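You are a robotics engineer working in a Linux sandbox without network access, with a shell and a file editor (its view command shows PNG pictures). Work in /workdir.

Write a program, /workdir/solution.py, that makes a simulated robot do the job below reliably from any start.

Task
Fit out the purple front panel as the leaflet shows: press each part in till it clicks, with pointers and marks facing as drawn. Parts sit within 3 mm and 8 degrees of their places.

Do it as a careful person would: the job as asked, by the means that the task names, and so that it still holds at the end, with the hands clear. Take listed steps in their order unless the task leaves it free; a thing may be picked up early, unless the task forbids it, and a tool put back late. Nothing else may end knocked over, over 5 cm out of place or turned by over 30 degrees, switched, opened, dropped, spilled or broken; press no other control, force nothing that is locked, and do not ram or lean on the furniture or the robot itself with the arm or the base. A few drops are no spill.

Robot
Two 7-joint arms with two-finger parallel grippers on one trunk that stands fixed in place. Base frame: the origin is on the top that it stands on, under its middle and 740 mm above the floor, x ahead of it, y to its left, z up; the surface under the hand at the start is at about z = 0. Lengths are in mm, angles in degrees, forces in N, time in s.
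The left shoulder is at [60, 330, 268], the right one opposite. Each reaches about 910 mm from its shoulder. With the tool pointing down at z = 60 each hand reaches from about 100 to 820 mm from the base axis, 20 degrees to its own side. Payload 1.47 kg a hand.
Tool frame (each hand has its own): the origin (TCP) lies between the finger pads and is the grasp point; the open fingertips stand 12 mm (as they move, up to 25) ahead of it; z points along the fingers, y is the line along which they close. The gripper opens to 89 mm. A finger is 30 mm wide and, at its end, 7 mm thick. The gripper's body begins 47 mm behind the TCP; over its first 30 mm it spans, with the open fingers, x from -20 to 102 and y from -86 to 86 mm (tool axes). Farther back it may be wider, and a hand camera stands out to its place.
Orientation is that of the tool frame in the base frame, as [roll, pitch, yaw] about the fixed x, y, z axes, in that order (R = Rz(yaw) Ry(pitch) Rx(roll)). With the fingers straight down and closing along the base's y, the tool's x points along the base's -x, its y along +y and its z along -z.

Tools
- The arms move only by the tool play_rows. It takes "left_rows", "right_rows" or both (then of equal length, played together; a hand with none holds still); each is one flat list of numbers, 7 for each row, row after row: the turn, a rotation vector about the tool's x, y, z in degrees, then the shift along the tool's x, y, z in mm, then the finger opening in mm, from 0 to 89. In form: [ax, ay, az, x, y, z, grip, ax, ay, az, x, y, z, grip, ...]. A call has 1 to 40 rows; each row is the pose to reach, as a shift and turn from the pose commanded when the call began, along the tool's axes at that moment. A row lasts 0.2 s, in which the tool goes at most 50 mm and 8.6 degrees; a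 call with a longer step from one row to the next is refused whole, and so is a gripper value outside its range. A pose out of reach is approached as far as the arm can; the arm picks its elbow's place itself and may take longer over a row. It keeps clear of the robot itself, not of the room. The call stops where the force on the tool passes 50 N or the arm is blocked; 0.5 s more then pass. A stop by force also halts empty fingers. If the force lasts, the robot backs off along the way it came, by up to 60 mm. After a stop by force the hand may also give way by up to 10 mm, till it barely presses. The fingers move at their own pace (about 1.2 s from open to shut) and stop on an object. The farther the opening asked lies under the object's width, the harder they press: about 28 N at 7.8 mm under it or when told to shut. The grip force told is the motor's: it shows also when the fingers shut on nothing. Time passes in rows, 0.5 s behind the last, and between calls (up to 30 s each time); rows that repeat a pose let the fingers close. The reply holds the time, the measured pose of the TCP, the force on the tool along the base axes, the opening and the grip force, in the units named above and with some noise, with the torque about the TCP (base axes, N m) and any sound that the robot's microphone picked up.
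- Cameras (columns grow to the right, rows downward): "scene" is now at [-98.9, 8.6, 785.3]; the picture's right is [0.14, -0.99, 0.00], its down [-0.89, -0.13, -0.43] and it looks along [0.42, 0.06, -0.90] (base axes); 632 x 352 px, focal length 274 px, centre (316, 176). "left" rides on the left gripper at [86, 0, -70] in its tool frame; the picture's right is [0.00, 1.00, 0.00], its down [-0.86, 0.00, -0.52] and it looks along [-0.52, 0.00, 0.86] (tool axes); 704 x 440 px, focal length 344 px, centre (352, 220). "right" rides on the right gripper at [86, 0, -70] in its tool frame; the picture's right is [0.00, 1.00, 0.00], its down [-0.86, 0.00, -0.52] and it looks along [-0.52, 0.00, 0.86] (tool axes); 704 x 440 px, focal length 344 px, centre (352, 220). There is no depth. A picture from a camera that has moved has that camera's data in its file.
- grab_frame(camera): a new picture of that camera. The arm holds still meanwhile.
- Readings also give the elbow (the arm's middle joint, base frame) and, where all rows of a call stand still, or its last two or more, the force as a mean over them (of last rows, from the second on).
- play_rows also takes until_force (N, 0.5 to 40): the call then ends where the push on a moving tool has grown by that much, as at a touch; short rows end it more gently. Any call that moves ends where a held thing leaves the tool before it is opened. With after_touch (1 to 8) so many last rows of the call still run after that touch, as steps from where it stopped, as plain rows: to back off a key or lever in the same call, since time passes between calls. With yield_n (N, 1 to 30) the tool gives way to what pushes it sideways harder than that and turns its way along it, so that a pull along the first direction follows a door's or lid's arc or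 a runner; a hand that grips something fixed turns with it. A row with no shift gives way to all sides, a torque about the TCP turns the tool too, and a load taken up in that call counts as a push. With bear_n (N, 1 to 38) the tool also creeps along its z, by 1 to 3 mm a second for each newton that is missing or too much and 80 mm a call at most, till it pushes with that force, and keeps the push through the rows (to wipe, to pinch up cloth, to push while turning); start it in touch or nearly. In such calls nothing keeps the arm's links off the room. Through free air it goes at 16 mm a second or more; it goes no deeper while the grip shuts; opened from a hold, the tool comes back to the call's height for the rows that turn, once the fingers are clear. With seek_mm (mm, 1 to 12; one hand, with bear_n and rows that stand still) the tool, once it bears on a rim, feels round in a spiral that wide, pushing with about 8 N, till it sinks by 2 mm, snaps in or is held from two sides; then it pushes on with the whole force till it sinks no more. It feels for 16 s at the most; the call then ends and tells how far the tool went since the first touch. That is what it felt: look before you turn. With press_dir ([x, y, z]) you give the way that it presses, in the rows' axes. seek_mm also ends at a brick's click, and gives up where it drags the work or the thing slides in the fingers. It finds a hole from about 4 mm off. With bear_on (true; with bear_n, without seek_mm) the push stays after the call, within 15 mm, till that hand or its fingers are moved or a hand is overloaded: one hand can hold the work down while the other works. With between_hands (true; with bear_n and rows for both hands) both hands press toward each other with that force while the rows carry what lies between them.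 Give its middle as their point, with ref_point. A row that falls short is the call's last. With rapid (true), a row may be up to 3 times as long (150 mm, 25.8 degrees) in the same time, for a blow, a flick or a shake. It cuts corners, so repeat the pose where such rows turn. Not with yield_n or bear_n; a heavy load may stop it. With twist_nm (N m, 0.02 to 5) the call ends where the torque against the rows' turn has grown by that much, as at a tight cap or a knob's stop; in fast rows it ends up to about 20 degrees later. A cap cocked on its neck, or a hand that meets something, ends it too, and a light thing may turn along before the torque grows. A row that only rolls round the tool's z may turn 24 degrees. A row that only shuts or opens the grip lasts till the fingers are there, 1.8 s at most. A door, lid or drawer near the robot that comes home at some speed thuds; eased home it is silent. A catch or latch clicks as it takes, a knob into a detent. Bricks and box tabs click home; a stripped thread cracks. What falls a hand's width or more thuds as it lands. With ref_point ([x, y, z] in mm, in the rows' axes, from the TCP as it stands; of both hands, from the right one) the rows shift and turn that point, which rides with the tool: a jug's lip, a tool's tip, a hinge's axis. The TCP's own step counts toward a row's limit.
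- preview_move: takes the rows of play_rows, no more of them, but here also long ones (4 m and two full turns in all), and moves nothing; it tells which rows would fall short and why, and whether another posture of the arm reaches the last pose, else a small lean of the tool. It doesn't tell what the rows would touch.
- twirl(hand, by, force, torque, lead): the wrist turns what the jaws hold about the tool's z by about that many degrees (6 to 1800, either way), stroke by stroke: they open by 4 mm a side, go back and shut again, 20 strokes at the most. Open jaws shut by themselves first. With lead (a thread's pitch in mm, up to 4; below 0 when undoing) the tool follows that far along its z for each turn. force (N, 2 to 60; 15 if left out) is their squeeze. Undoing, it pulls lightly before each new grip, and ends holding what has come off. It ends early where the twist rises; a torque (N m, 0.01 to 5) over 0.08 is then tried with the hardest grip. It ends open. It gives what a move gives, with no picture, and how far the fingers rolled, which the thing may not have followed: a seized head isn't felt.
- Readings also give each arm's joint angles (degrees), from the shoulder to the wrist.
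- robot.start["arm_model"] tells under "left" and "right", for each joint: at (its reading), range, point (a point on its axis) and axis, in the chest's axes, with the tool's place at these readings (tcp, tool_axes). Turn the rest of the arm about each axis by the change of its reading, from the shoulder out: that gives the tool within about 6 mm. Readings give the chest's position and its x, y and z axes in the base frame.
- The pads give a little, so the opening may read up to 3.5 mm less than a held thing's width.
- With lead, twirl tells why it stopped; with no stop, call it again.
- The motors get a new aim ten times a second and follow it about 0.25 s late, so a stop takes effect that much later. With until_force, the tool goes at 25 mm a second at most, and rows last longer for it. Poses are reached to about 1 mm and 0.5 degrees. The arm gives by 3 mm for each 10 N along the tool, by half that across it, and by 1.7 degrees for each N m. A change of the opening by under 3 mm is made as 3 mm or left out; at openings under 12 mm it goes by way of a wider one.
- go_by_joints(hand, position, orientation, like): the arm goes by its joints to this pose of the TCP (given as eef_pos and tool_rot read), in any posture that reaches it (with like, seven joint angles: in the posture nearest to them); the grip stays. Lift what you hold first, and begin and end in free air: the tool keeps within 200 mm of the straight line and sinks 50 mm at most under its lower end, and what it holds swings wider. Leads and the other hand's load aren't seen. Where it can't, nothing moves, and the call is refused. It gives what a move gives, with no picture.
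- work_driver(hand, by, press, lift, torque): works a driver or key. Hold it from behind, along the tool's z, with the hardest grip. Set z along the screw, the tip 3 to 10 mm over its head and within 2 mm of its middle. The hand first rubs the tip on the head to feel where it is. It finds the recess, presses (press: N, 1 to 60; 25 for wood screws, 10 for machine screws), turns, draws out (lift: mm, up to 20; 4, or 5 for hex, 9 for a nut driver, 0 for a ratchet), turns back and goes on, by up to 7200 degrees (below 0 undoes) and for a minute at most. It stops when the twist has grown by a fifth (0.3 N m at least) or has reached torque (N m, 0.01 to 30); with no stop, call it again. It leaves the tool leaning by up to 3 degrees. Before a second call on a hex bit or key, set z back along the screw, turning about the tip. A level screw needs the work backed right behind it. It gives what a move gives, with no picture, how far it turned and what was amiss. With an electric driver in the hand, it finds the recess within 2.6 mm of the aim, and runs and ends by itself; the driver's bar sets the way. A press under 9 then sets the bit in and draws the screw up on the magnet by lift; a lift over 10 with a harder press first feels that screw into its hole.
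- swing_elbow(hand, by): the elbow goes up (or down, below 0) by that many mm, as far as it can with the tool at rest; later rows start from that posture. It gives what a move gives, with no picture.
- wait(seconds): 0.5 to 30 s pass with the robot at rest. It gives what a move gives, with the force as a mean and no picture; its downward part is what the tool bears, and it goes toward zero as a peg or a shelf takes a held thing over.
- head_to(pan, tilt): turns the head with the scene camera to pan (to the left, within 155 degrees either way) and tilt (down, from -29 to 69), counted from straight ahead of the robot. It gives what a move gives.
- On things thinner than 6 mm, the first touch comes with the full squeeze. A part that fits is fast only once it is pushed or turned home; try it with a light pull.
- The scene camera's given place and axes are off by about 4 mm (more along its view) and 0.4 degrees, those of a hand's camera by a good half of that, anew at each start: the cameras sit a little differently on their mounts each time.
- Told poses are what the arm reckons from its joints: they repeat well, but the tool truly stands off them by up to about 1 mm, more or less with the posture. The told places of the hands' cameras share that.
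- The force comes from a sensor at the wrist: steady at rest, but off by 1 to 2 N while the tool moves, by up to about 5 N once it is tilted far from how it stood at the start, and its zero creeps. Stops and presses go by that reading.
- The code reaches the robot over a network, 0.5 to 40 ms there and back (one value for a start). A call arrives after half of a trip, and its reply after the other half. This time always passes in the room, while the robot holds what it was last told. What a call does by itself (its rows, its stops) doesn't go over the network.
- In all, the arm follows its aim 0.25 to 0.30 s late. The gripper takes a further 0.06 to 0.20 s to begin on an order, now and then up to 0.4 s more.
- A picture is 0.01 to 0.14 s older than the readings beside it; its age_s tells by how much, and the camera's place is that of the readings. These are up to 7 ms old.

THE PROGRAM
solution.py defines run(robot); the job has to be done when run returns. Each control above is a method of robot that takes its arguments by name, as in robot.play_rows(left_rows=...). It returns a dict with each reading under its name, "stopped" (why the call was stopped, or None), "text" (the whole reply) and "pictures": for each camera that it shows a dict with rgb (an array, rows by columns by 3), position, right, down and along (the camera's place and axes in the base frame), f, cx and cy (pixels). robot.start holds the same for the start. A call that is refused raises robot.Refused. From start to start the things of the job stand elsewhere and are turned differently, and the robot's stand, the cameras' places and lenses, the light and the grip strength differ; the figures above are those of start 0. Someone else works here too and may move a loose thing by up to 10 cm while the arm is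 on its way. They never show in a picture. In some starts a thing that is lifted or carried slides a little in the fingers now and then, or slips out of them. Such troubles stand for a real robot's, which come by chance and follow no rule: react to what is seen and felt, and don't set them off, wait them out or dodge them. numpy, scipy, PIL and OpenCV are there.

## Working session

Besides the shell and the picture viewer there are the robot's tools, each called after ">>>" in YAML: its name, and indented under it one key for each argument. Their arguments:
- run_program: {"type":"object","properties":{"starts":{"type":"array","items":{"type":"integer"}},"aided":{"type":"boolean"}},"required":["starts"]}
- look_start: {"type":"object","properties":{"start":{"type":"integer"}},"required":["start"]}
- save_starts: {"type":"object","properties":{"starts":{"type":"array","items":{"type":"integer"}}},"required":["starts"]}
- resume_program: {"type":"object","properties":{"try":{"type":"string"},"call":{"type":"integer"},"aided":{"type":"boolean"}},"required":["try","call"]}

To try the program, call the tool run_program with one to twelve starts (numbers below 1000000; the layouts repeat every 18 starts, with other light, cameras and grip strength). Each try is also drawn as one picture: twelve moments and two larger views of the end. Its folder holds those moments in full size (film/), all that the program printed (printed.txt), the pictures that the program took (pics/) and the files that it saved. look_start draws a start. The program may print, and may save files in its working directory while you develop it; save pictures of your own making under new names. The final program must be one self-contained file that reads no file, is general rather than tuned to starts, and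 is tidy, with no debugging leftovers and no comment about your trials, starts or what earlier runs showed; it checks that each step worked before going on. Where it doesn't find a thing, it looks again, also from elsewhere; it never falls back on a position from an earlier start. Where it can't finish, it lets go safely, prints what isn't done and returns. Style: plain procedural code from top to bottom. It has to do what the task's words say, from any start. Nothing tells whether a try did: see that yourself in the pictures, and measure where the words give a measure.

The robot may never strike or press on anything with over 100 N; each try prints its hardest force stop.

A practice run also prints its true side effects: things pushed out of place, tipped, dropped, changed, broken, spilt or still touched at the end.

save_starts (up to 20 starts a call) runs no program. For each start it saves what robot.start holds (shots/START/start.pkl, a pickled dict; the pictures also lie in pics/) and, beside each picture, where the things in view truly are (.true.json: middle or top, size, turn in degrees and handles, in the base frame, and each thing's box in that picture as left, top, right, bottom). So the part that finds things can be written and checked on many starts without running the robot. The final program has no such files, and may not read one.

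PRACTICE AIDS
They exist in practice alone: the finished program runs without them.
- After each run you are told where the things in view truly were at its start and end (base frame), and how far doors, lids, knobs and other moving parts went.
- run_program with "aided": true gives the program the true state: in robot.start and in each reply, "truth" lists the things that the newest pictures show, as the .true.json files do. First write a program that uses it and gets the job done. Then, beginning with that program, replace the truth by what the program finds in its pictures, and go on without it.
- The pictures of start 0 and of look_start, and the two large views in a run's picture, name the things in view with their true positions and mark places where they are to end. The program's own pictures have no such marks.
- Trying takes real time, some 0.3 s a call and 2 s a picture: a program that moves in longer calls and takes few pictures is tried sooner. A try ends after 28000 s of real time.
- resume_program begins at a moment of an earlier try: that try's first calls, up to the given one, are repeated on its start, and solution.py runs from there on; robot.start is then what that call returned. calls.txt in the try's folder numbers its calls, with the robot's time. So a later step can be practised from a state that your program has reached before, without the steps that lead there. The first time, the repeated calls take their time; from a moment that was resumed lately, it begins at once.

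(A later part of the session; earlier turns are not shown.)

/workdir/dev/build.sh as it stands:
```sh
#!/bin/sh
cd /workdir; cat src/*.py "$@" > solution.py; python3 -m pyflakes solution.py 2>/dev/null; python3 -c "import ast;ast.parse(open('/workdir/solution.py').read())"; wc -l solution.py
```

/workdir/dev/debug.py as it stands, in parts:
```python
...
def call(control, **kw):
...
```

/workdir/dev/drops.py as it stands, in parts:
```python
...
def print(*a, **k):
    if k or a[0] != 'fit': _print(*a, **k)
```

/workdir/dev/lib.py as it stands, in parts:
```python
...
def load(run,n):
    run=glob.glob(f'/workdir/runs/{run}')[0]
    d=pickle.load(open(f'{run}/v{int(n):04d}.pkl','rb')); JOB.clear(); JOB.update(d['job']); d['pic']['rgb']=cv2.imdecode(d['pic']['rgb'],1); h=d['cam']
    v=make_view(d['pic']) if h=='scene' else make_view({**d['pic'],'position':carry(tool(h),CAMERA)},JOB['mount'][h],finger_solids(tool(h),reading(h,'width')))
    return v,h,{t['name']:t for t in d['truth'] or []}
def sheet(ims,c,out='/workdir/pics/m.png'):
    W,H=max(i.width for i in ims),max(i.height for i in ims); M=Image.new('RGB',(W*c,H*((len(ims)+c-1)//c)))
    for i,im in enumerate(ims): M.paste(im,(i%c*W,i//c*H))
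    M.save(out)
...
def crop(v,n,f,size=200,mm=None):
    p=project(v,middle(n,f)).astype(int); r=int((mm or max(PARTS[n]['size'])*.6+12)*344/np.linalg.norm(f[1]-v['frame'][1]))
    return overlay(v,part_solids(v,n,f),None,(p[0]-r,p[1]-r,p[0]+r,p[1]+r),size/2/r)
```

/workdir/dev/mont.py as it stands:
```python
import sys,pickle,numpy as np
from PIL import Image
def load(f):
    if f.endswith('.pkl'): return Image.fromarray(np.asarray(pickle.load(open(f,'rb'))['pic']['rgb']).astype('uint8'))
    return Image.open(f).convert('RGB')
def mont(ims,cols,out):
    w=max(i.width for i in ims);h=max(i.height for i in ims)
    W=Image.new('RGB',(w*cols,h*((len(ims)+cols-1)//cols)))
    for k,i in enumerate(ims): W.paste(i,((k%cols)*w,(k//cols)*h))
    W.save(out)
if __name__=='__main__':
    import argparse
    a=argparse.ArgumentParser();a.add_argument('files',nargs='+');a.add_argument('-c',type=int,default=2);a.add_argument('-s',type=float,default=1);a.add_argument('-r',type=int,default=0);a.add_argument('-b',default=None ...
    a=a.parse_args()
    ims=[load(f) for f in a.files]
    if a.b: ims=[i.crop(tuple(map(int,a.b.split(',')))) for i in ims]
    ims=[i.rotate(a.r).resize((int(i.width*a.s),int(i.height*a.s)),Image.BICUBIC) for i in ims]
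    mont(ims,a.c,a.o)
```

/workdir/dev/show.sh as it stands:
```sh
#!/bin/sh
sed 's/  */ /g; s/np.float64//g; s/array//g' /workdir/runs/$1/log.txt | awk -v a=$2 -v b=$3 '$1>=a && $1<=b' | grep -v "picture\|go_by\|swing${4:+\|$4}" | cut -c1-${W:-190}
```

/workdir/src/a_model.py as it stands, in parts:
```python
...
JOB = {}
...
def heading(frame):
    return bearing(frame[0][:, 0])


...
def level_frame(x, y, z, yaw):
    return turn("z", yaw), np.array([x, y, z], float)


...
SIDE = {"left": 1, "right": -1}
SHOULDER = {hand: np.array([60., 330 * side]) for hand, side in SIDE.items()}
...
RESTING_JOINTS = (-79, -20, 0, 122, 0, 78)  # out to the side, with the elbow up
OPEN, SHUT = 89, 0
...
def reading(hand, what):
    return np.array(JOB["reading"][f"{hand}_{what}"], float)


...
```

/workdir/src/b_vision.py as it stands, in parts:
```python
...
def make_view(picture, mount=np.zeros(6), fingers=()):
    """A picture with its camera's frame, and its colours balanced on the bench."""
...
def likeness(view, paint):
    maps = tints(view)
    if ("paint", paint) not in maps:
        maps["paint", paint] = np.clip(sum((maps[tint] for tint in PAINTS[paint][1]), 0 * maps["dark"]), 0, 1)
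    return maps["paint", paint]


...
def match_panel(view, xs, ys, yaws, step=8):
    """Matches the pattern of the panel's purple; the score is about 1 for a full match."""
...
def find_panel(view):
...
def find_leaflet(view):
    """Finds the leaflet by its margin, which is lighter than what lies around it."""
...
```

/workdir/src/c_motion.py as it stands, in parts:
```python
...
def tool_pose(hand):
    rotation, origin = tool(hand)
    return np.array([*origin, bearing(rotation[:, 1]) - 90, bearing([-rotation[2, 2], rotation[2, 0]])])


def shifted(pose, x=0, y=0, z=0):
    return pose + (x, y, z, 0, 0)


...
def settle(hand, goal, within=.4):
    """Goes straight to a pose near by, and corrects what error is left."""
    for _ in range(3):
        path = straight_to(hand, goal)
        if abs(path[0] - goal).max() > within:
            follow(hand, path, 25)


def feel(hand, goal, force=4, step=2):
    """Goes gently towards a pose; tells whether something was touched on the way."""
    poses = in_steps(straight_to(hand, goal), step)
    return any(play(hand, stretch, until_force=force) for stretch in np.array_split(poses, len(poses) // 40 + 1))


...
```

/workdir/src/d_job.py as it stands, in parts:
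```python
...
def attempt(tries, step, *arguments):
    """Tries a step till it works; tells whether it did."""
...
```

>>> run_program:
  starts: [100,101,102,103,104,105,106,107,108,109,110,111]

```text
start 100: the program ran to its end; ended at 475 s after 348 calls; force stops 0; side effects: none; picture: runs/021_start100/film.png
truly, at the start (base frame, mm): black cable socket middle [150.0, 1.0, 16.0], turned -147.0 degrees; black dust cap middle [298.0, 126.0, 10.0], turned 153.0 degrees; red cable socket middle [325.0, -301.0, 16.0], turned -153.0 degrees; red dust cap middle [392.0, -138.0, 10.0], turned -178.0 degrees; green pilot lamp middle [392.0, -261.0, 14.0], turned -113.0 degrees; yellow pilot lamp middle [496.0, -51.0, 14.0], turned -93.0 degrees; large knob middle [347.0, 161.0, 9.0], turned 74.0 degrees; small knob middle [360.0, -209.0, 9.0], turned 38.0 degrees; rocker switch middle [342.0, -138.0, 15.0], turned -130.0 degrees; amp meter middle [419.0, 150.0, 12.0], turned 110.0 degrees; vent grille middle [363.0, 259.0, 8.0], turned 143.0 degrees; front panel middle [345.0, 5.0, 30.0], turned -90.0 degrees; leaflet middle [629.0, 5.0, 133.0], turned -90.0 degrees
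truly, at the end (base frame, mm): black cable socket middle [266.0, 45.0, 36.0], turned -164.0 degrees; black dust cap middle [265.0, 45.0, 53.0], turned 152.0 degrees; red cable socket middle [266.0, -35.0, 36.0], turned -108.0 degrees; red dust cap middle [266.0, -35.0, 54.0], turned -147.0 degrees; large knob middle [381.0, 52.0, 50.0], turned -91.0 degrees; small knob middle [381.0, -1.0, 50.0], turned -90.0 degrees; rocker switch middle [381.0, -48.0, 37.0], turned -90.0 degrees; amp meter middle [433.0, 50.0, 36.0], turned -90.0 degrees; vent grille middle [320.0, 5.0, 39.0], turned 90.0 degrees
All parts have clicked into their places.

start 101: the program ran to its end; ended at 72 s after 43 calls; force stops 0; side effects: none; picture: runs/021_start101/film.png
truly, at the start (base frame, mm): black cable socket middle [166.0, -8.0, 16.0], turned 95.0 degrees; black dust cap middle [374.0, 353.0, 10.0], turned -42.0 degrees; red cable socket middle [259.0, 178.0, 16.0], turned -11.0 degrees; red dust cap middle [346.0, -140.0, 10.0], turned -154.0 degrees; green pilot lamp middle [175.0, -178.0, 14.0], turned -109.0 degrees; yellow pilot lamp middle [283.0, -192.0, 14.0], turned -50.0 degrees; large knob middle [457.0, 242.0, 9.0], turned 7.0 degrees; small knob middle [157.0, -232.0, 9.0], turned 73.0 degrees; rocker switch middle [413.0, -139.0, 15.0], turned 46.0 degrees; amp meter middle [117.0, 205.0, 12.0], turned -27.0 degrees; vent grille middle [364.0, 234.0, 8.0], turned 44.0 degrees; front panel middle [345.0, 5.0, 30.0], turned -90.0 degrees; leaflet middle [614.0, -53.0, 133.0], turned -86.0 degrees; thermal switch middle [330.0, 550.0, 10.0], turned -90.0 degrees
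truly, at the end (base frame, mm): black cable socket middle [166.0, -8.0, 16.0], turned 95.0 degrees; red cable socket middle [259.0, 178.0, 16.0], turned -11.0 degrees; red dust cap middle [346.0, -140.0, 10.0], turned -154.0 degrees; green pilot lamp middle [175.0, -178.0, 14.0], turned -109.0 degrees; yellow pilot lamp middle [283.0, -192.0, 14.0], turned -50.0 degrees; large knob middle [457.0, 242.0, 9.0], turned 7.0 degrees; small knob middle [157.0, -232.0, 9.0], turned 73.0 degrees; rocker switch middle [413.0, -139.0, 15.0], turned 46.0 degrees; amp meter middle [117.0, 205.0, 12.0], turned -27.0 degrees; vent grille middle [364.0, 234.0, 8.0], turned 44.0 degrees
calibrate left - the left camera does not show the panel clearly
calibrate left - the left camera does not show the panel clearly
calibrate left - the left camera does not show the panel clearly
Not fitted: red socket, black socket, vent grille, rocker switch, amp meter, yellow lamp, green lamp, small knob, large knob, red cap, black cap

start 102: the program ran to its end; ended at 462 s after 354 calls; force stops 0; side effects: none; picture: runs/021_start102/film.png
truly, at the start (base frame, mm): black cable socket middle [107.0, 133.0, 16.0], turned -127.0 degrees; black dust cap middle [443.0, 184.0, 10.0], turned -68.0 degrees; red cable socket middle [402.0, -207.0, 16.0], turned -114.0 degrees; red dust cap middle [371.0, -328.0, 10.0], turned 125.0 degrees; green pilot lamp middle [96.0, -142.0, 14.0], turned -110.0 degrees; yellow pilot lamp middle [281.0, -253.0, 14.0], turned -6.0 degrees; large knob middle [242.0, -165.0, 9.0], turned -174.0 degrees; small knob middle [375.0, -157.0, 9.0], turned 149.0 degrees; rocker switch middle [160.0, 32.0, 15.0], turned -175.0 degrees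; amp meter middle [95.0, 216.0, 12.0], turned -26.0 degrees; vent grille middle [404.0, 357.0, 8.0], turned 30.0 degrees; front panel middle [345.0, 5.0, 30.0], turned -90.0 degrees; leaflet middle [620.0, 23.0, 133.0], turned -90.0 degrees
truly, at the end (base frame, mm): black cable socket middle [266.0, 45.0, 36.0], turned -158.0 degrees; black dust cap middle [266.0, 45.0, 53.0], turned -99.0 degrees; red cable socket middle [266.0, -35.0, 36.0], turned -83.0 degrees; red dust cap middle [266.0, -35.0, 53.0], turned -173.0 degrees; large knob middle [381.0, 52.0, 50.0], turned -89.0 degrees; small knob middle [381.0, -1.0, 50.0], turned -90.0 degrees; rocker switch middle [381.0, -48.0, 37.0], turned -90.0 degrees; amp meter middle [433.0, 50.0, 36.0], turned -90.0 degrees; vent grille middle [320.0, 5.0, 39.0], turned -90.0 degrees
fit amp meter - it needs another grip
All parts have clicked into their places.

start 103: the program ran to its end; ended at 441 s after 346 calls; force stops 0; side effects: none; picture: runs/021_start103/film.png
truly, at the start (base frame, mm): black cable socket middle [400.0, 179.0, 16.0], turned -159.0 degrees; black dust cap middle [230.0, -146.0, 10.0], turned -74.0 degrees; red cable socket middle [292.0, -192.0, 16.0], turned 178.0 degrees; red dust cap middle [308.0, -145.0, 10.0], turned 170.0 degrees; green pilot lamp middle [319.0, 165.0, 14.0], turned 68.0 degrees; yellow pilot lamp middle [420.0, -333.0, 14.0], turned 168.0 degrees; large knob middle [260.0, 177.0, 9.0], turned 126.0 degrees; small knob middle [458.0, -164.0, 9.0], turned -129.0 degrees; rocker switch middle [173.0, -177.0, 15.0], turned -141.0 degrees; amp meter middle [461.0, 204.0, 12.0], turned -82.0 degrees; vent grille middle [346.0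, 291.0, 8.0], turned -98.0 degrees; leaflet middle [614.0, 23.0, 133.0], turned -92.0 degrees; front panel middle [345.0, 5.0, 30.0], turned -90.0 degrees; thermal switch middle [330.0, 550.0, 10.0], turned -90.0 degrees; terminal boot middle [255.0, 545.0, 14.0], turned -10.0 degrees; snubber capacitor middle [395.0, 595.0, 13.0], turned -105.0 degrees
truly, at the end (base frame, mm): black cable socket middle [266.0, 45.0, 36.0], turned 171.0 degrees; black dust cap middle [266.0, 45.0, 53.0], turned -60.0 degrees; red cable socket middle [266.0, -36.0, 36.0], turned -151.0 degrees; red dust cap middle [266.0, -36.0, 53.0], turned -159.0 degrees; green pilot lamp middle [435.0, -3.0, 38.0], turned 53.0 degrees; yellow pilot lamp middle [435.0, -48.0, 38.0], turned -147.0 degrees; large knob middle [381.0, 52.0, 50.0], turned -90.0 degrees; small knob middle [381.0, -1.0, 50.0], turned -89.0 degrees; rocker switch middle [381.0, -48.0, 37.0], turned -90.0 degrees; amp meter middle [433.0, 50.0, 36.0], turned -90.0 degrees; vent grille middle [320.0, 5.0, 39.0], turned -90.0 degrees
All parts have clicked into their places.

start 104: the program ran to its end; ended at 429 s after 369 calls; force stops 0; side effects: none; picture: runs/021_start104/film.png
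truly, at the start (base frame, mm): black cable socket middle [476.0, -20.0, 16.0], turned -134.0 degrees; black dust cap middle [149.0, -96.0, 10.0], turned 155.0 degrees; red cable socket middle [314.0, -294.0, 16.0], turned -108.0 degrees; red dust cap middle [278.0, -474.0, 10.0], turned -161.0 degrees; green pilot lamp middle [375.0, -348.0, 14.0], turned -177.0 degrees; yellow pilot lamp middle [218.0, -385.0, 14.0], turned -57.0 degrees; large knob middle [400.0, -4.0, 9.0], turned 38.0 degrees; small knob middle [416.0, -290.0, 9.0], turned -116.0 degrees; rocker switch middle [102.0, -229.0, 15.0], turned 8.0 degrees; amp meter middle [414.0, 163.0, 12.0], turned -5.0 degrees; vent grille middle [271.0, 44.0, 8.0], turned -165.0 degrees; front panel middle [345.0, -145.0, 30.0], turned -90.0 degrees; leaflet middle [624.0, -126.0, 133.0], turned -89.0 degrees
truly, at the end (base frame, mm): black cable socket middle [266.0, -105.0, 36.0], turned -104.0 degrees; black dust cap middle [265.0, -105.0, 53.0], turned 126.0 degrees; red cable socket middle [266.0, -185.0, 36.0], turned -78.0 degrees; red dust cap middle [266.0, -185.0, 53.0], turned -87.0 degrees; green pilot lamp middle [435.0, -153.0, 38.0], turned -147.0 degrees; yellow pilot lamp middle [435.0, -198.0, 38.0], turned -32.0 degrees; large knob middle [381.0, -98.0, 50.0], turned -90.0 degrees; small knob middle [381.0, -151.0, 50.0], turned -92.0 degrees; rocker switch middle [381.0, -198.0, 37.0], turned -90.0 degrees; amp meter middle [433.0, -100.0, 36.0], turned -90.0 degrees; vent grille middle [320.0, -145.0, 39.0], turned 90.0 degrees; terminal boot middle [255.0, 395.0, 14.0], turned -10.0 degrees
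fit rocker switch - it needs another grip
fit yellow lamp - it needs another grip
All parts have clicked into their places.

start 105: the program ran to its end; ended at 566 s after 456 calls; force stops 0; side effects: none; picture: runs/021_start105/film.png
truly, at the start (base frame, mm): black cable socket middle [257.0, 192.0, 16.0], turned 85.0 degrees; black dust cap middle [174.0, 240.0, 10.0], turned 39.0 degrees; red cable socket middle [246.0, -218.0, 16.0], turned 53.0 degrees; red dust cap middle [454.0, -146.0, 10.0], turned 25.0 degrees; green pilot lamp middle [298.0, -148.0, 14.0], turned -10.0 degrees; yellow pilot lamp middle [203.0, -337.0, 14.0], turned -86.0 degrees; large knob middle [139.0, -50.0, 9.0], turned 150.0 degrees; small knob middle [355.0, -138.0, 9.0], turned -86.0 degrees; rocker switch middle [259.0, 143.0, 15.0], turned 101.0 degrees; amp meter middle [449.0, 359.0, 12.0], turned 130.0 degrees; vent grille middle [434.0, 228.0, 8.0], turned -71.0 degrees; leaflet middle [616.0, 22.0, 133.0], turned -92.0 degrees; front panel middle [345.0, 5.0, 30.0], turned -90.0 degrees; thermal switch middle [330.0, 550.0, 10.0], turned -90.0 degrees; snubber capacitor middle [395.0, 595.0, 13.0], turned -105.0 degrees; terminal boot middle [255.0, 545.0, 14.0], turned -10.0 degrees
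truly, at the end (base frame, mm): black cable socket middle [265.0, 45.0, 36.0], turned 74.0 degrees; black dust cap middle [265.0, 45.0, 54.0], turned 4.0 degrees; red cable socket middle [266.0, -35.0, 36.0], turned 72.0 degrees; red dust cap middle [265.0, -35.0, 53.0], turned 55.0 degrees; yellow pilot lamp middle [435.0, -48.0, 38.0], turned -32.0 degrees; large knob middle [380.0, 52.0, 50.0], turned -90.0 degrees; small knob middle [381.0, -1.0, 50.0], turned -90.0 degrees; rocker switch middle [381.0, -48.0, 37.0], turned -90.0 degrees; amp meter middle [432.0, 50.0, 36.0], turned -90.0 degrees; vent grille middle [319.0, 5.0, 39.0], turned -90.0 degrees
fit black socket - it slipped out of the fingers
fit vent grille - it does not go into its place
fit yellow lamp - it is not where it was
fit yellow lamp - it needs another grip
fit black cap - it needs another grip
All parts have clicked into their places.

start 106: the program ran to its end; ended at 445 s after 374 calls; force stops 0; side effects: none; picture: runs/021_start106/film.png
truly, at the start (base frame, mm): black cable socket middle [118.0, -62.0, 16.0], turned 29.0 degrees; black dust cap middle [391.0, 143.0, 10.0], turned 39.0 degrees; red cable socket middle [196.0, -207.0, 16.0], turned -153.0 degrees; red dust cap middle [316.0, -198.0, 10.0], turned 163.0 degrees; green pilot lamp middle [475.0, -286.0, 14.0], turned -83.0 degrees; yellow pilot lamp middle [370.0, -152.0, 14.0], turned -89.0 degrees; large knob middle [124.0, 146.0, 9.0], turned 112.0 degrees; small knob middle [445.0, -160.0, 9.0], turned -136.0 degrees; rocker switch middle [497.0, 46.0, 15.0], turned -65.0 degrees; amp meter middle [371.0, 347.0, 12.0], turned -179.0 degrees; vent grille middle [415.0, 258.0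, 8.0], turned 126.0 degrees; front panel middle [345.0, 5.0, 30.0], turned -90.0 degrees; leaflet middle [629.0, 5.0, 133.0], turned -90.0 degrees
truly, at the end (base frame, mm): black cable socket middle [265.0, 45.0, 36.0], turned 35.0 degrees; black dust cap middle [265.0, 45.0, 53.0], turned 8.0 degrees; red cable socket middle [265.0, -35.0, 36.0], turned -123.0 degrees; red dust cap middle [265.0, -35.0, 53.0], turned -167.0 degrees; green pilot lamp middle [435.0, -3.0, 38.0], turned -54.0 degrees; yellow pilot lamp middle [435.0, -48.0, 38.0], turned -90.0 degrees; large knob middle [380.0, 52.0, 50.0], turned -90.0 degrees; small knob middle [381.0, -1.0, 50.0], turned -89.0 degrees; rocker switch middle [381.0, -48.0, 37.0], turned -90.0 degrees; amp meter middle [432.0, 50.0, 36.0], turned -90.0 degrees; vent grille middle [319.0, 5.0, 39.0], turned 90.0 degrees
fit black socket - it is not where it was
All parts have clicked into their places.

start 107: the program ran to its end; ended at 262 s after 2180 calls; force stops 0; side effects: none; picture: runs/021_start107/film.png
truly, at the start (base frame, mm): black cable socket middle [364.0, -108.0, 16.0], turned -177.0 degrees; black dust cap middle [312.0, 312.0, 10.0], turned 171.0 degrees; red cable socket middle [285.0, -209.0, 16.0], turned 18.0 degrees; green pilot lamp middle [346.0, -267.0, 14.0], turned 142.0 degrees; large knob middle [403.0, 317.0, 9.0], turned 166.0 degrees; rocker switch middle [265.0, -96.0, 15.0], turned -122.0 degrees; amp meter middle [247.0, 226.0, 12.0], turned 103.0 degrees; vent grille middle [192.0, 309.0, 8.0], turned 89.0 degrees; front panel middle [295.0, 55.0, 30.0], turned -90.0 degrees; leaflet middle [563.0, 32.0, 133.0], turned -91.0 degrees
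truly, at the end (base frame, mm): black cable socket middle [216.0, 95.0, 36.0], turned -146.0 degrees; black dust cap middle [312.0, 312.0, 10.0], turned 171.0 degrees; red cable socket middle [217.0, 15.0, 36.0], turned 47.0 degrees; red dust cap middle [215.0, -88.0, 10.0], turned -100.0 degrees; green pilot lamp middle [346.0, -267.0, 14.0], turned 142.0 degrees; yellow pilot lamp middle [160.0, -96.0, 14.0], turned -145.0 degrees; large knob middle [403.0, 317.0, 9.0], turned 166.0 degrees; small knob middle [153.0, -136.0, 9.0], turned -6.0 degrees; rocker switch middle [265.0, -96.0, 15.0], turned -122.0 degrees; amp meter middle [247.0, 226.0, 12.0], turned 103.0 degrees; vent grille middle [192.0, 309.0, 8.0], turned 89.0 degrees; leaflet middle [563.0, 32.0, 133.0], turned -91.0 degrees; front panel middle [295.0, 55.0, 30.0], turned -90.0 degrees
fit vent grille - the fingers met something on their way down
park right - the right arm did not get there (out of reach)
fit vent grille - it is nowhere to be seen
park right - no hand has the room and the reach for it
park right - no hand has the room and the reach for it
park right - no hand has the room and the reach for it
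Not fitted: vent grille, rocker switch, amp meter, yellow lamp, green lamp, small knob, large knob, red cap, black cap

start 108: the program ran to its end; ended at 495 s after 388 calls; force stops 0; side effects: none; picture: runs/021_start108/film.png
truly, at the start (base frame, mm): black cable socket middle [269.0, 157.0, 16.0], turned 86.0 degrees; black dust cap middle [322.0, 155.0, 10.0], turned -44.0 degrees; red cable socket middle [443.0, -265.0, 16.0], turned -63.0 degrees; red dust cap middle [310.0, -108.0, 10.0], turned 47.0 degrees; green pilot lamp middle [209.0, -218.0, 14.0], turned -174.0 degrees; yellow pilot lamp middle [308.0, -286.0, 14.0], turned 59.0 degrees; large knob middle [84.0, 224.0, 9.0], turned 179.0 degrees; small knob middle [249.0, -191.0, 9.0], turned -34.0 degrees; rocker switch middle [480.0, -185.0, 15.0], turned 139.0 degrees; amp meter middle [382.0, 195.0, 12.0], turned 119.0 degrees; vent grille middle [266.0, 266.0, 8.0], turned 103.0 degrees; front panel middle [345.0, 5.0, 30.0], turned -90.0 degrees; leaflet middle [633.0, -70.0, 133.0], turned -90.0 degrees
truly, at the end (base frame, mm): black cable socket middle [266.0, 45.0, 36.0], turned 71.0 degrees; black dust cap middle [266.0, 45.0, 53.0], turned -58.0 degrees; red cable socket middle [266.0, -34.0, 36.0], turned -18.0 degrees; red dust cap middle [266.0, -34.0, 53.0], turned 87.0 degrees; green pilot lamp middle [435.0, -3.0, 38.0], turned -129.0 degrees; yellow pilot lamp middle [435.0, -48.0, 38.0], turned 76.0 degrees; large knob middle [381.0, 52.0, 50.0], turned -91.0 degrees; small knob middle [381.0, -1.0, 50.0], turned -91.0 degrees; rocker switch middle [381.0, -48.0, 37.0], turned -90.0 degrees; amp meter middle [433.0, 50.0, 36.0], turned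 -90.0 degrees; vent grille middle [320.0, 5.0, 39.0], turned 90.0 degrees
fit large knob - it needs another grip
All parts have clicked into their places.

start 109: the program ran to its end; ended at 501 s after 372 calls; force stops 0; side effects: none; picture: runs/021_start109/film.png
truly, at the start (base frame, mm): black cable socket middle [495.0, 24.0, 16.0], turned -162.0 degrees; black dust cap middle [503.0, 267.0, 10.0], turned 29.0 degrees; red cable socket middle [444.0, -196.0, 16.0], turned 27.0 degrees; red dust cap middle [284.0, -178.0, 10.0], turned -142.0 degrees; green pilot lamp middle [124.0, -165.0, 14.0], turned 24.0 degrees; yellow pilot lamp middle [240.0, -301.0, 14.0], turned -98.0 degrees; large knob middle [448.0, 373.0, 9.0], turned 53.0 degrees; small knob middle [177.0, -67.0, 9.0], turned -176.0 degrees; rocker switch middle [285.0, -355.0, 15.0], turned 34.0 degrees; amp meter middle [255.0, 287.0, 12.0], turned 157.0 degrees; vent grille middle [415.0, 170.0, 8.0], turned -155.0 degrees; front panel middle [345.0, 5.0, 30.0], turned -90.0 degrees; leaflet middle [629.0, 5.0, 133.0], turned -90.0 degrees
truly, at the end (base frame, mm): black cable socket middle [266.0, 45.0, 36.0], turned -162.0 degrees; black dust cap middle [266.0, 45.0, 53.0], turned -17.0 degrees; red cable socket middle [266.0, -35.0, 36.0], turned 58.0 degrees; red dust cap middle [266.0, -35.0, 53.0], turned -127.0 degrees; large knob middle [381.0, 52.0, 50.0], turned -91.0 degrees; small knob middle [381.0, -1.0, 50.0], turned -90.0 degrees; rocker switch middle [381.0, -48.0, 37.0], turned -90.0 degrees; amp meter middle [433.0, 50.0, 36.0], turned -90.0 degrees; vent grille middle [320.0, 5.0, 39.0], turned 90.0 degrees
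fit green lamp - it needs another grip
All parts have clicked into their places.

start 110: the program ran to its end; ended at 608 s after 485 calls; force stops 0; side effects: none; picture: runs/021_start110/film.png
truly, at the start (base frame, mm): black cable socket middle [257.0, 246.0, 16.0], turned 123.0 degrees; black dust cap middle [392.0, 37.0, 10.0], turned 22.0 degrees; red cable socket middle [202.0, -333.0, 16.0], turned -78.0 degrees; red dust cap middle [258.0, -294.0, 10.0], turned -95.0 degrees; green pilot lamp middle [357.0, -296.0, 14.0], turned 61.0 degrees; yellow pilot lamp middle [388.0, -218.0, 14.0], turned -68.0 degrees; large knob middle [94.0, 40.0, 9.0], turned 108.0 degrees; small knob middle [305.0, -337.0, 9.0], turned -98.0 degrees; rocker switch middle [163.0, -242.0, 15.0], turned -66.0 degrees; amp meter middle [280.0, 85.0, 12.0], turned 88.0 degrees; vent grille middle [147.0, 173.0, 8.0], turned 26.0 degrees; leaflet middle [529.0, -95.0, 133.0], turned -90.0 degrees; front panel middle [245.0, -95.0, 30.0], turned -90.0 degrees
truly, at the end (base frame, mm): black cable socket middle [166.0, -56.0, 36.0], turned 55.0 degrees; black dust cap middle [166.0, -56.0, 53.0], turned 37.0 degrees; red cable socket middle [166.0, -136.0, 36.0], turned 20.0 degrees; red dust cap middle [166.0, -136.0, 53.0], turned -51.0 degrees; yellow pilot lamp middle [335.0, -149.0, 38.0], turned -68.0 degrees; large knob middle [281.0, -49.0, 50.0], turned -90.0 degrees; rocker switch middle [281.0, -149.0, 37.0], turned -90.0 degrees; amp meter middle [333.0, -51.0, 36.0], turned -90.0 degrees; vent grille middle [220.0, -96.0, 39.0], turned 90.0 degrees; finned heatsink middle [215.0, 725.0, 33.0], turned -90.0 degrees
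fit red socket - it needs another grip
fit black socket - it slipped out of the fingers
fit black socket - it needs another grip
fit black socket - it slipped out of the fingers
fit vent grille - it is not where it was
fit rocker switch - it needs another grip
All parts have clicked into their places.

start 111: the program ran to its end; ended at 443 s after 362 calls; force stops 0; side effects: none; picture: runs/021_start111/film.png
truly, at the start (base frame, mm): black cable socket middle [264.0, 172.0, 16.0], turned 175.0 degrees; black dust cap middle [421.0, 181.0, 10.0], turned 129.0 degrees; red cable socket middle [412.0, -254.0, 16.0], turned -109.0 degrees; red dust cap middle [311.0, -302.0, 10.0], turned 105.0 degrees; green pilot lamp middle [167.0, 5.0, 14.0], turned -150.0 degrees; yellow pilot lamp middle [316.0, -397.0, 14.0], turned 138.0 degrees; large knob middle [108.0, -91.0, 9.0], turned 180.0 degrees; small knob middle [174.0, -286.0, 9.0], turned 47.0 degrees; rocker switch middle [516.0, -281.0, 15.0], turned 155.0 degrees; amp meter middle [271.0, 55.0, 12.0], turned -144.0 degrees; vent grille middle [323.0, 190.0, 8.0], turned 91.0 degrees; front panel middle [345.0, -95.0, 30.0], turned -90.0 degrees; leaflet middle [613.0, -23.0, 133.0], turned -86.0 degrees
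truly, at the end (base frame, mm): black cable socket middle [266.0, -54.0, 36.0], turned 139.0 degrees; black dust cap middle [266.0, -54.0, 53.0], turned 84.0 degrees; red cable socket middle [266.0, -134.0, 36.0], turned -79.0 degrees; red dust cap middle [266.0, -134.0, 53.0], turned 136.0 degrees; green pilot lamp middle [435.0, -103.0, 38.0], turned 168.0 degrees; large knob middle [381.0, -48.0, 50.0], turned -91.0 degrees; small knob middle [381.0, -101.0, 50.0], turned -90.0 degrees; rocker switch middle [381.0, -148.0, 37.0], turned -90.0 degrees; amp meter middle [433.0, -50.0, 36.0], turned -90.0 degrees; vent grille middle [320.0, -94.0, 39.0], turned 90.0 degrees
fit small knob - it needs another grip
All parts have clicked into their places.
```

```bash
cd /workdir; ls runs/021_start101 runs/021_start101/pics; cut -c1-150 runs/021_start101/calls.txt | head -20; python3 - <<'E'
import json
for s in (10,11,17):
    T={t['name']:t for t in json.load(open(f'/workdir/shots/{s}/pics/000_scene.true.json'))['things']}
    print(s,[(k,T[k]['centre']) for k in ('front panel','vent grille','leaflet') if k in T])
E
```

```text
runs/021_start101:
calls.txt
film
film.png
pics
printed.txt
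solution.py

runs/021_start101/pics:
000_left.json
000_left.png
000_right.json
000_right.png
000_scene.json
000_scene.png
011_scene.json
011_scene.png
016_left.json
016_left.png
021_left.json
021_left.png
025_left.json
025_left.png
030_left.json
030_left.png
033_left.json
033_left.png
037_left.json
037_left.png
042_left.json
042_left.png
045_left.json
045_left.png
049_left.json
049_left.png
1 0.0 s preview_move
2 5.0 s play_rows
3 6.7 s swing_elbow
4 8.8 s go_by_joints
5 8.9 s preview_move
6 13.4 s play_rows
7 14.6 s swing_elbow
8 16.1 s go_by_joints
9 16.1 s grab_frame
10 17.9 s preview_move
11 22.7 s play_rows
12 24.0 s swing_elbow
13 24.0 s grab_frame
14 24.1 s preview_move
15 27.8 s play_rows
16 29.4 s swing_elbow
17 29.4 s grab_frame
18 29.4 s preview_move
19 33.2 s play_rows
20 33.2 s grab_frame
10 [('front panel', [345.0, 5.0, 30.0]), ('vent grille', [363.0, 259.0, 8.0]), ('leaflet', [629.0, 5.0, 133.0])]
11 [('front panel', [345.0, 5.0, 30.0]), ('vent grille', [364.0, 234.0, 8.0]), ('leaflet', [614.0, -53.0, 133.0])]
17 [('front panel', [295.0, 55.0, 30.0]), ('vent grille', [192.0, 309.0, 8.0]), ('leaflet', [563.0, 32.0, 133.0])]
```

```bash
cd /workdir/dev; python3 - <<'E'
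from lib import *
fs=sorted(glob.glob('/workdir/runs/021_start101/pics/*.png')); print([f.split('/')[-1] for f in fs])
sheet([Image.open(f).convert('RGB') for f in fs if 'scene' in f][-1:]+[Image.open(f).convert('RGB') for f in fs if 'left' in f][-3:],2)
E
```

```text
['000_left.png', '000_right.png', '000_scene.png', '011_scene.png', '016_left.png', '021_left.png', '025_left.png', '030_left.png', '033_left.png', '037_left.png', '042_left.png', '045_left.png', '049_left.png']
```

View /workdir/pics/m.png

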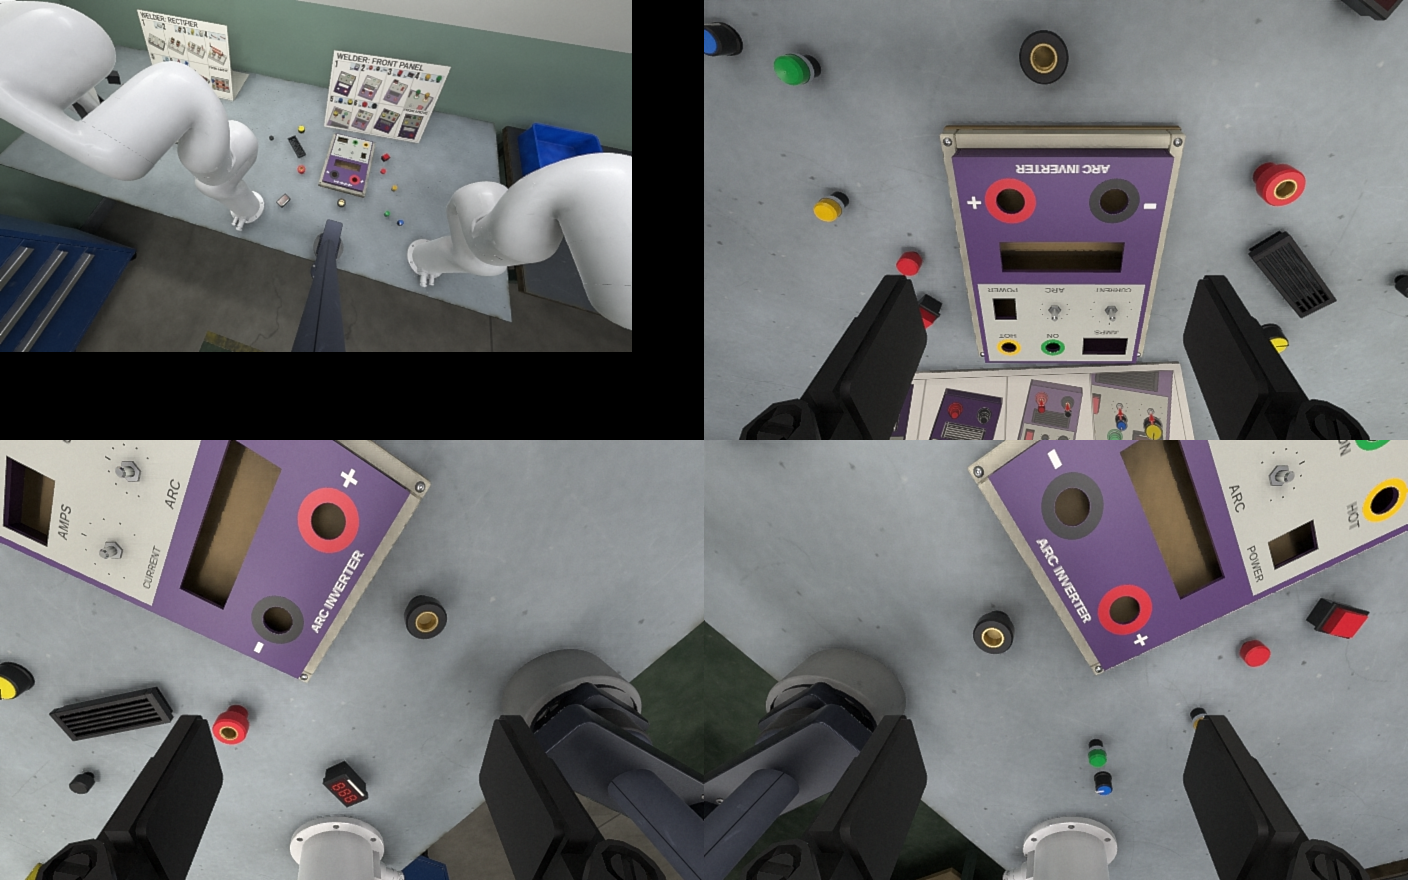

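```bash
cd /workdir/dev; cat ../runs/021_start101/pics/011_scene.json | head -c 900; cat >> lib.py <<'E'
def rawpic(path):
    j=json.load(open(path[:-4]+'.json')); j['rgb']=np.array(Image.open(path).convert('RGB')); return j
E
```

```text
{"position": [-100.9, 16.1, 784.9], "right": [0.2642, -0.9645, 0.0], "down": [-0.8737, -0.2393, -0.4234], "along": [0.4084, 0.1119, -0.9059], "f": 214.4, "cx": 316.0, "cy": 176.0, "age_s": 0.096}
```

```bash
cd /workdir/dev; cat > t33.py <<'E'
from lib import *
JOB.update(fitted=[])
v=make_view(rawpic('/workdir/runs/021_start101/pics/011_scene.png'))
print(match_panel(v, range(100, 650, 10), range(-400, 401, 10), range(0, 360, 15), 20))
print(match_panel(v, [345],[5],[0],20))
print(find_panel(v),JOB['panel'][1],heading(JOB['panel']),find_leaflet(v),JOB['leaflet'][1])
box=(280,110,420,220)
a=Image.fromarray(v['rgb'].clip(0,255).astype('uint8')).crop(box).resize((560,440),0)
b=Image.fromarray((likeness(v,'purple')*255).astype('uint8')).convert('RGB').crop(box).resize((560,440),0)
sheet([a,b],2)
E
python3 t33.py
```

```text
(np.float64(0.44978197525166896), [np.float64(220.0), np.float64(10.0), np.float64(38.0), 180])
(np.float64(0.44733602545669426), [np.float64(345.0), np.float64(5.0), np.float64(38.0), 0])
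True [228.   0.  38.] 180.0 True [515. -64.   0.]
```

View /workdir/pics/m.png

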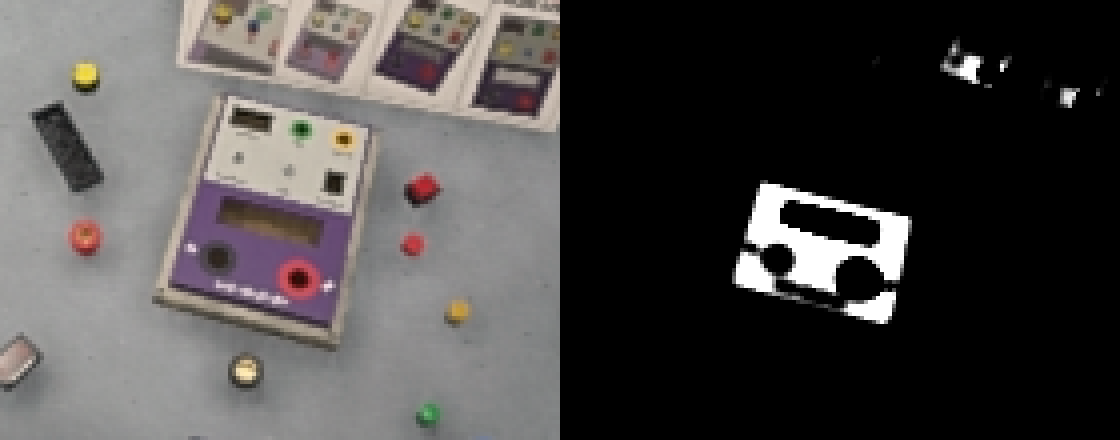

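View /workdir/runs/021_start107/film.png

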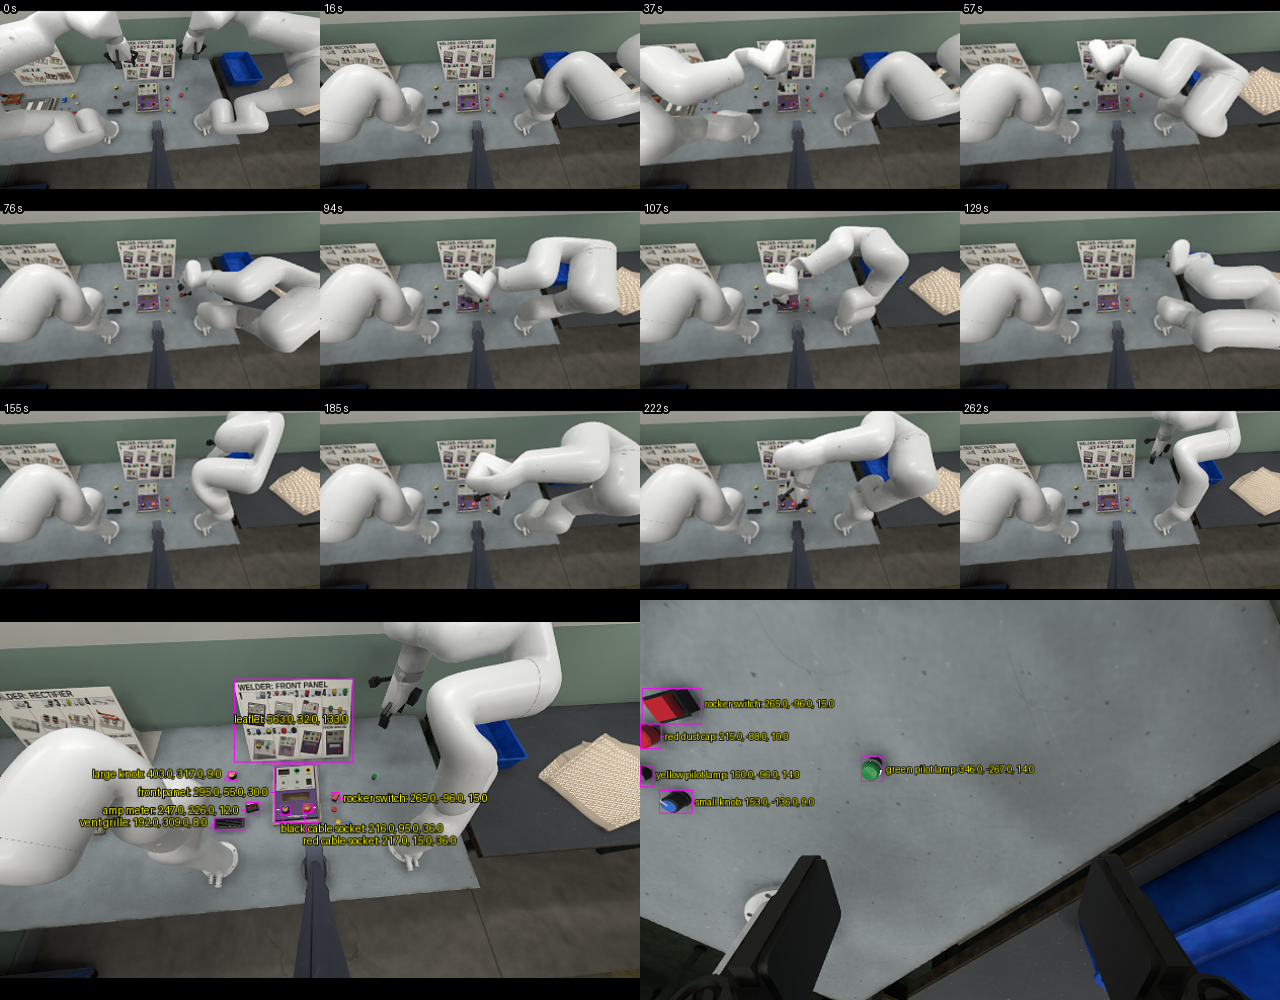

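```bash
cd /workdir; sed -n 92,135p runs/021_start107/calls.txt | tr '\n' ';'; echo; W=200 dev/show.sh 016_start17 100 145 "find_parts" | head -30
```

```text
92 119.8 s play_rows;93 122.9 s play_rows;94 123.8 s go_by_joints;95 123.8 s preview_move;96 123.9 s preview_move;97 123.9 s preview_move;98 123.9 s preview_move;99 128.6 s play_rows;100 133.7 s play_rows;101 134.8 s play_rows;102 134.8 s grab_frame;103 136.8 s play_rows;104 136.8 s grab_frame;105 137.2 s preview_move;106 138.6 s play_rows;107 139.3 s play_rows;108 139.4 s preview_move;109 143.0 s play_rows;110 146.7 s play_rows;111 146.8 s preview_move;112 146.8 s preview_move;113 146.8 s preview_move;114 146.8 s preview_move;115 146.8 s preview_move;116 146.8 s preview_move;117 146.8 s preview_move;118 146.8 s preview_move;119 146.8 s preview_move;120 146.8 s preview_move;121 146.8 s preview_move;122 146.8 s preview_move;123 146.8 s preview_move;124 146.8 s preview_move;125 146.8 s preview_move;126 146.9 s preview_move;127 146.9 s preview_move;128 146.9 s preview_move;129 146.9 s preview_move;130 146.9 s preview_move;131 146.9 s preview_move;132 146.9 s preview_move;133 146.9 s preview_move;134 146.9 s preview_move;135 146.9 s preview_move;
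 100 136.2 track_part black socket [ 358.1 -113. -0. ] h-1.3 l0
 102 139.7 play_ r 10 {'until_force': 4} [ 358.8 -112.3 44.4 -29.8 0. ] F [ 0. 0.1 -0.1] w 47.6 
 104 141.1 pick_up black socket True [ 358.7 -112.5 -0. ] h-1.5 l0 in hand [-0.1 0. 44.3] w 31.3 27.6
 106 144.7 travel right [215.2 95.4 96.2 0.3 -0.2] q [ 49. 9. 21. 131. -5. 41. -107.]
 107 144.7 measure_panel True
 107 144.7 aim_at_seat [215.6 94.5 64.6 0.3 0. ] panel [294.8 54.7 37.8] h0.1 l0 part [215.4 95.4 51.9] h28.6 l0
 111 149.8 play_ r 15 {'until_force': 4} [215.9 94.8 76.4 0.2 0.2] F [ 0.5 0. -1.4] w 31.3 TOUCH 
 112 150.6 play_ r 1 [215.7 94.5 73.9 0.2 0.1] F [0. 0. 3.6] w 31.3 
 113 151.4 play_ r 1 [215.7 94.4 70.1 0.2 -0. ] F [1.2 1.4 6.4] w 31.3 
 114 152.2 play_ r 1 [215.6 94.4 68.5 0.3 -0.2] F [ 0.8 1.9 13.4] w 31.3 
 115 153.0 play_ r 1 [215.4 94.3 64.5 0.4 -0.3] F [ 0.8 3.8 11.7] w 31.3 snap 
 116 153.8 play_ r 1 [215.6 94.8 64.4 0.4 0. ] F [ 1.5 2.3 -2.4] w 31.3 
 116 153.8 push
 118 155.8 fit black socket DONE real 249
 118 155.8 plan_grips vent grille 8 [{'cost': (58.19603232520727), 'hand': 'left', 'pose': ([191.4, 296.6, 30.1, -90.7, 42. ]), 'width': 38, 'opening': 54, 'end': (42.01084863006412), 'direct': False}
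 121 162.0 travel right [ 130. -700. 322.8 -140.3 -0.2] q [ -25. -29. -42. 120. -20. 82. -100.]
 123 163.8 PREVIEW 6 left hand would fall short: row 6 (row 6: the arm would meet the robot's body; short by 68.0 mm and 0.0 degrees; no clear posture reaches the last pose from here; it does with the
 123 163.8 travel RAISED OutOfReach('the left arm cannot get there')
 124 163.8 PREVIEW 8 left hand would fall short: row 8 (row 8: the arm would meet the robot's body; short by 69.0 mm and 0.0 degrees; no clear posture reaches the last pose from here; it does with the
 124 163.8 travel RAISED OutOfReach('the left arm cannot get there')
 125 163.8 PREVIEW 7 left hand would fall short: row 6, 7 (row 6: the arm would meet the robot's body; short by 17.0 mm and 5.0 degrees; no clear posture reaches the last pose from here)
 125 163.8 travel RAISED OutOfReach('the left arm cannot get there')
 130 173.6 travel right [191. 293.6 129.5 -90.6 65.5] q [ -89. -24. 165. 118. 152. 31. -155.]
 132 174.4 track_part vent grille [192. 309.8 0. ] h-1.4 l0
 134 175.9 track_part vent grille [191.5 309.9 0.1] h-1.5 l0
 136 178.8 play_ r 9 {'until_force': 4} [191.2 293.2 26.1 -91.5 65.1] F [1. 0.6 0.2] w 54.1 
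 137 180.8 pick_up vent grille False [191.7 309.9 0.1] h-1.5 l0 in hand [-16.6 -0. 26.1] w 38.1 26.7
 137 180.8 fit RAISED Setback('it needs another grip')
 140 186.7 travel right [ 377.4 -141.4 97.3 -80.1 64.9] q [-117. -28. 113. 143. 81. 94. -160.]
 143 193.0 play_ r 18 {'until_force': 3} [ 377.6 -142.1 26.1 -80. 65. ] F [1.1 0.6 0.8] w 38.1 TOUCH 
```

```bash
cd /workdir; cat > dev/x.py <<'E'


def init(robot, panel, leaflet):
    JOB.clear()
    JOB.update({"robot": robot, "reading": robot.start, "heard": {"snap": 0, "pop": 0}, "held": None,
                "at work": set(), "grip": dict.fromkeys(SIDE, OPEN), "mount": dict.fromkeys(SIDE, np.zeros(6)),
                "loose": {}, "last seen": {}, "tumbled": set(), "grips tried": [], "pressed": set(), "fitted": [],
                "panel": level_frame(*panel, 38, 0), "leaflet": level_frame(*leaflet, 0, 0)})
def st(t, h='right'): print(t, tool_pose(h), reading(h, 'tool_rot'), 'F', reading(h, 'force'), 'q', reading(h, 'joint angles').round(), 'elbow', reading(h, 'elbow'))
def run(robot):
    init(robot, (295, 55), (466, 32)); h = 'right'; JOB['at work'].add(h); JOB['grip'][h] = 54
    st('start'); p = tool_pose(h)
    print(feel(h, shifted(p, z=-36), step=4), JOB['reading']['stopped']); st('feel')
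    print(feel(h, shifted(p, z=-36), step=4), JOB['reading']['stopped']); st('feel')
    settle(h, shifted(p, z=9), 3); st('up')
    attempt(1, park, h); st('park')
    x, y = SHOULDER[h] + (70, 370 * SIDE[h])
    try:
        r = call("go_by_joints", hand=h, like=[*RESTING_JOINTS, 0], position=[x, y, 320], orientation=[180, 0, -79 + 360]); print(r['text'][:300])
    except robot.Refused as e: print(e)
    st('joints')
E
dev/build.sh dev/debug.py dev/x.py
```

```text
1669 solution.py
```

>>> resume_program:
  try: "021_start107"
  call: 105
  aided: true

```text
start 107: the program ran to its end; ended at 154 s after 7 calls; force stops 0; side effects: none; picture: runs/022_start107/film.png
truly, at the start (base frame, mm): black cable socket middle [364.0, -108.0, 16.0], turned -177.0 degrees; black dust cap middle [312.0, 312.0, 10.0], turned 171.0 degrees; red cable socket middle [285.0, -209.0, 16.0], turned 18.0 degrees; green pilot lamp middle [346.0, -267.0, 14.0], turned 142.0 degrees; large knob middle [403.0, 317.0, 9.0], turned 166.0 degrees; rocker switch middle [265.0, -96.0, 15.0], turned -122.0 degrees; amp meter middle [247.0, 226.0, 12.0], turned 103.0 degrees; vent grille middle [192.0, 309.0, 8.0], turned 89.0 degrees; front panel middle [295.0, 55.0, 30.0], turned -90.0 degrees; leaflet middle [563.0, 32.0, 133.0], turned -91.0 degrees
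truly, at the end (base frame, mm): black cable socket middle [216.0, 95.0, 36.0], turned -146.0 degrees; black dust cap middle [312.0, 312.0, 10.0], turned 171.0 degrees; red cable socket middle [217.0, 15.0, 36.0], turned 46.0 degrees; green pilot lamp middle [346.0, -267.0, 14.0], turned 142.0 degrees; yellow pilot lamp middle [160.0, -96.0, 14.0], turned -145.0 degrees; large knob middle [403.0, 317.0, 9.0], turned 166.0 degrees; small knob middle [153.0, -136.0, 9.0], turned -6.0 degrees; rocker switch middle [265.0, -96.0, 15.0], turned -122.0 degrees; amp meter middle [247.0, 226.0, 12.0], turned 103.0 degrees; vent grille middle [192.0, 309.0, 8.0], turned 89.0 degrees
start [191.6 291.8  61.6 -91.4  65.1] [179.4 -65.1  89.1] F [1.8 1.  3.1] q [-80. -58. 143. 119. -22. -64.  35.] elbow [ 41.9 -59.3 390.1]
True stopped in row 6 (right hand): the arm was blocked (hand on something outside); the commanded pose is now the measured one
feel [192.2 293.   55.1 -91.5  65.5] [-179.7  -65.5   88.2] F [1.7 1.1 3.1] q [-80. -59. 144. 118. -22. -65.  35.] elbow [ 43.1 -55.8 382. ]
True stopped in row 3 (right hand): the arm was blocked (hand on something outside); the commanded pose is now the measured one
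feel [193.5 293.7  56.6 -91.6  65.8] [-179.9  -65.8   88.3] F [1.6 1.3 3.2] q [-80. -59. 144. 118. -21. -65.  35.] elbow [ 43.1 -54.9 382. ]
up [191.4 291.   69.5 -91.6  65.2] [-179.9  -65.2   88.3] F [2.  1.1 3.5] q [-79. -56. 143. 120. -23. -64.  36.] elbow [ 39.8 -62.  395.1]
park right - the right arm did not get there (out of reach)
park [ 134.7 -656.7  319.3 -257.7    1. ] [179.8  -1.  -77.7] F [-0.2 -0.1 -0.1] q [-175.   -8.   90.  101. -172.  -78.  171.] elbow [ 107.  -378.9  557.9]
clock: 153.8
left_eef_pos: [131.1, 698.9, 321.0]
left_tool_rot: [-179.6, 0.0, 40.2]
left_force: [0.5, -0.1, 0.2]
left_ft_torque: [0.01, 0.07, 0.02]
left_width: 88.8
left_grip_force: 0.1
left_joint angles: [-75.7, -20.3, -2.7, 122.0, -1.3, 78.1, -37.8]
left_elbow: [45.0, 280.1, 561.1]
right_eef_pos: 
joints [ 129.8 -699.9  320.2 -259.     0.1] [-180.    -0.1  -79. ] F [ 0.  -0.1  0.1] q [-75. -20.  -4. 122.  -1.  78.   1.] elbow [  43.1 -281.   561.1]
```

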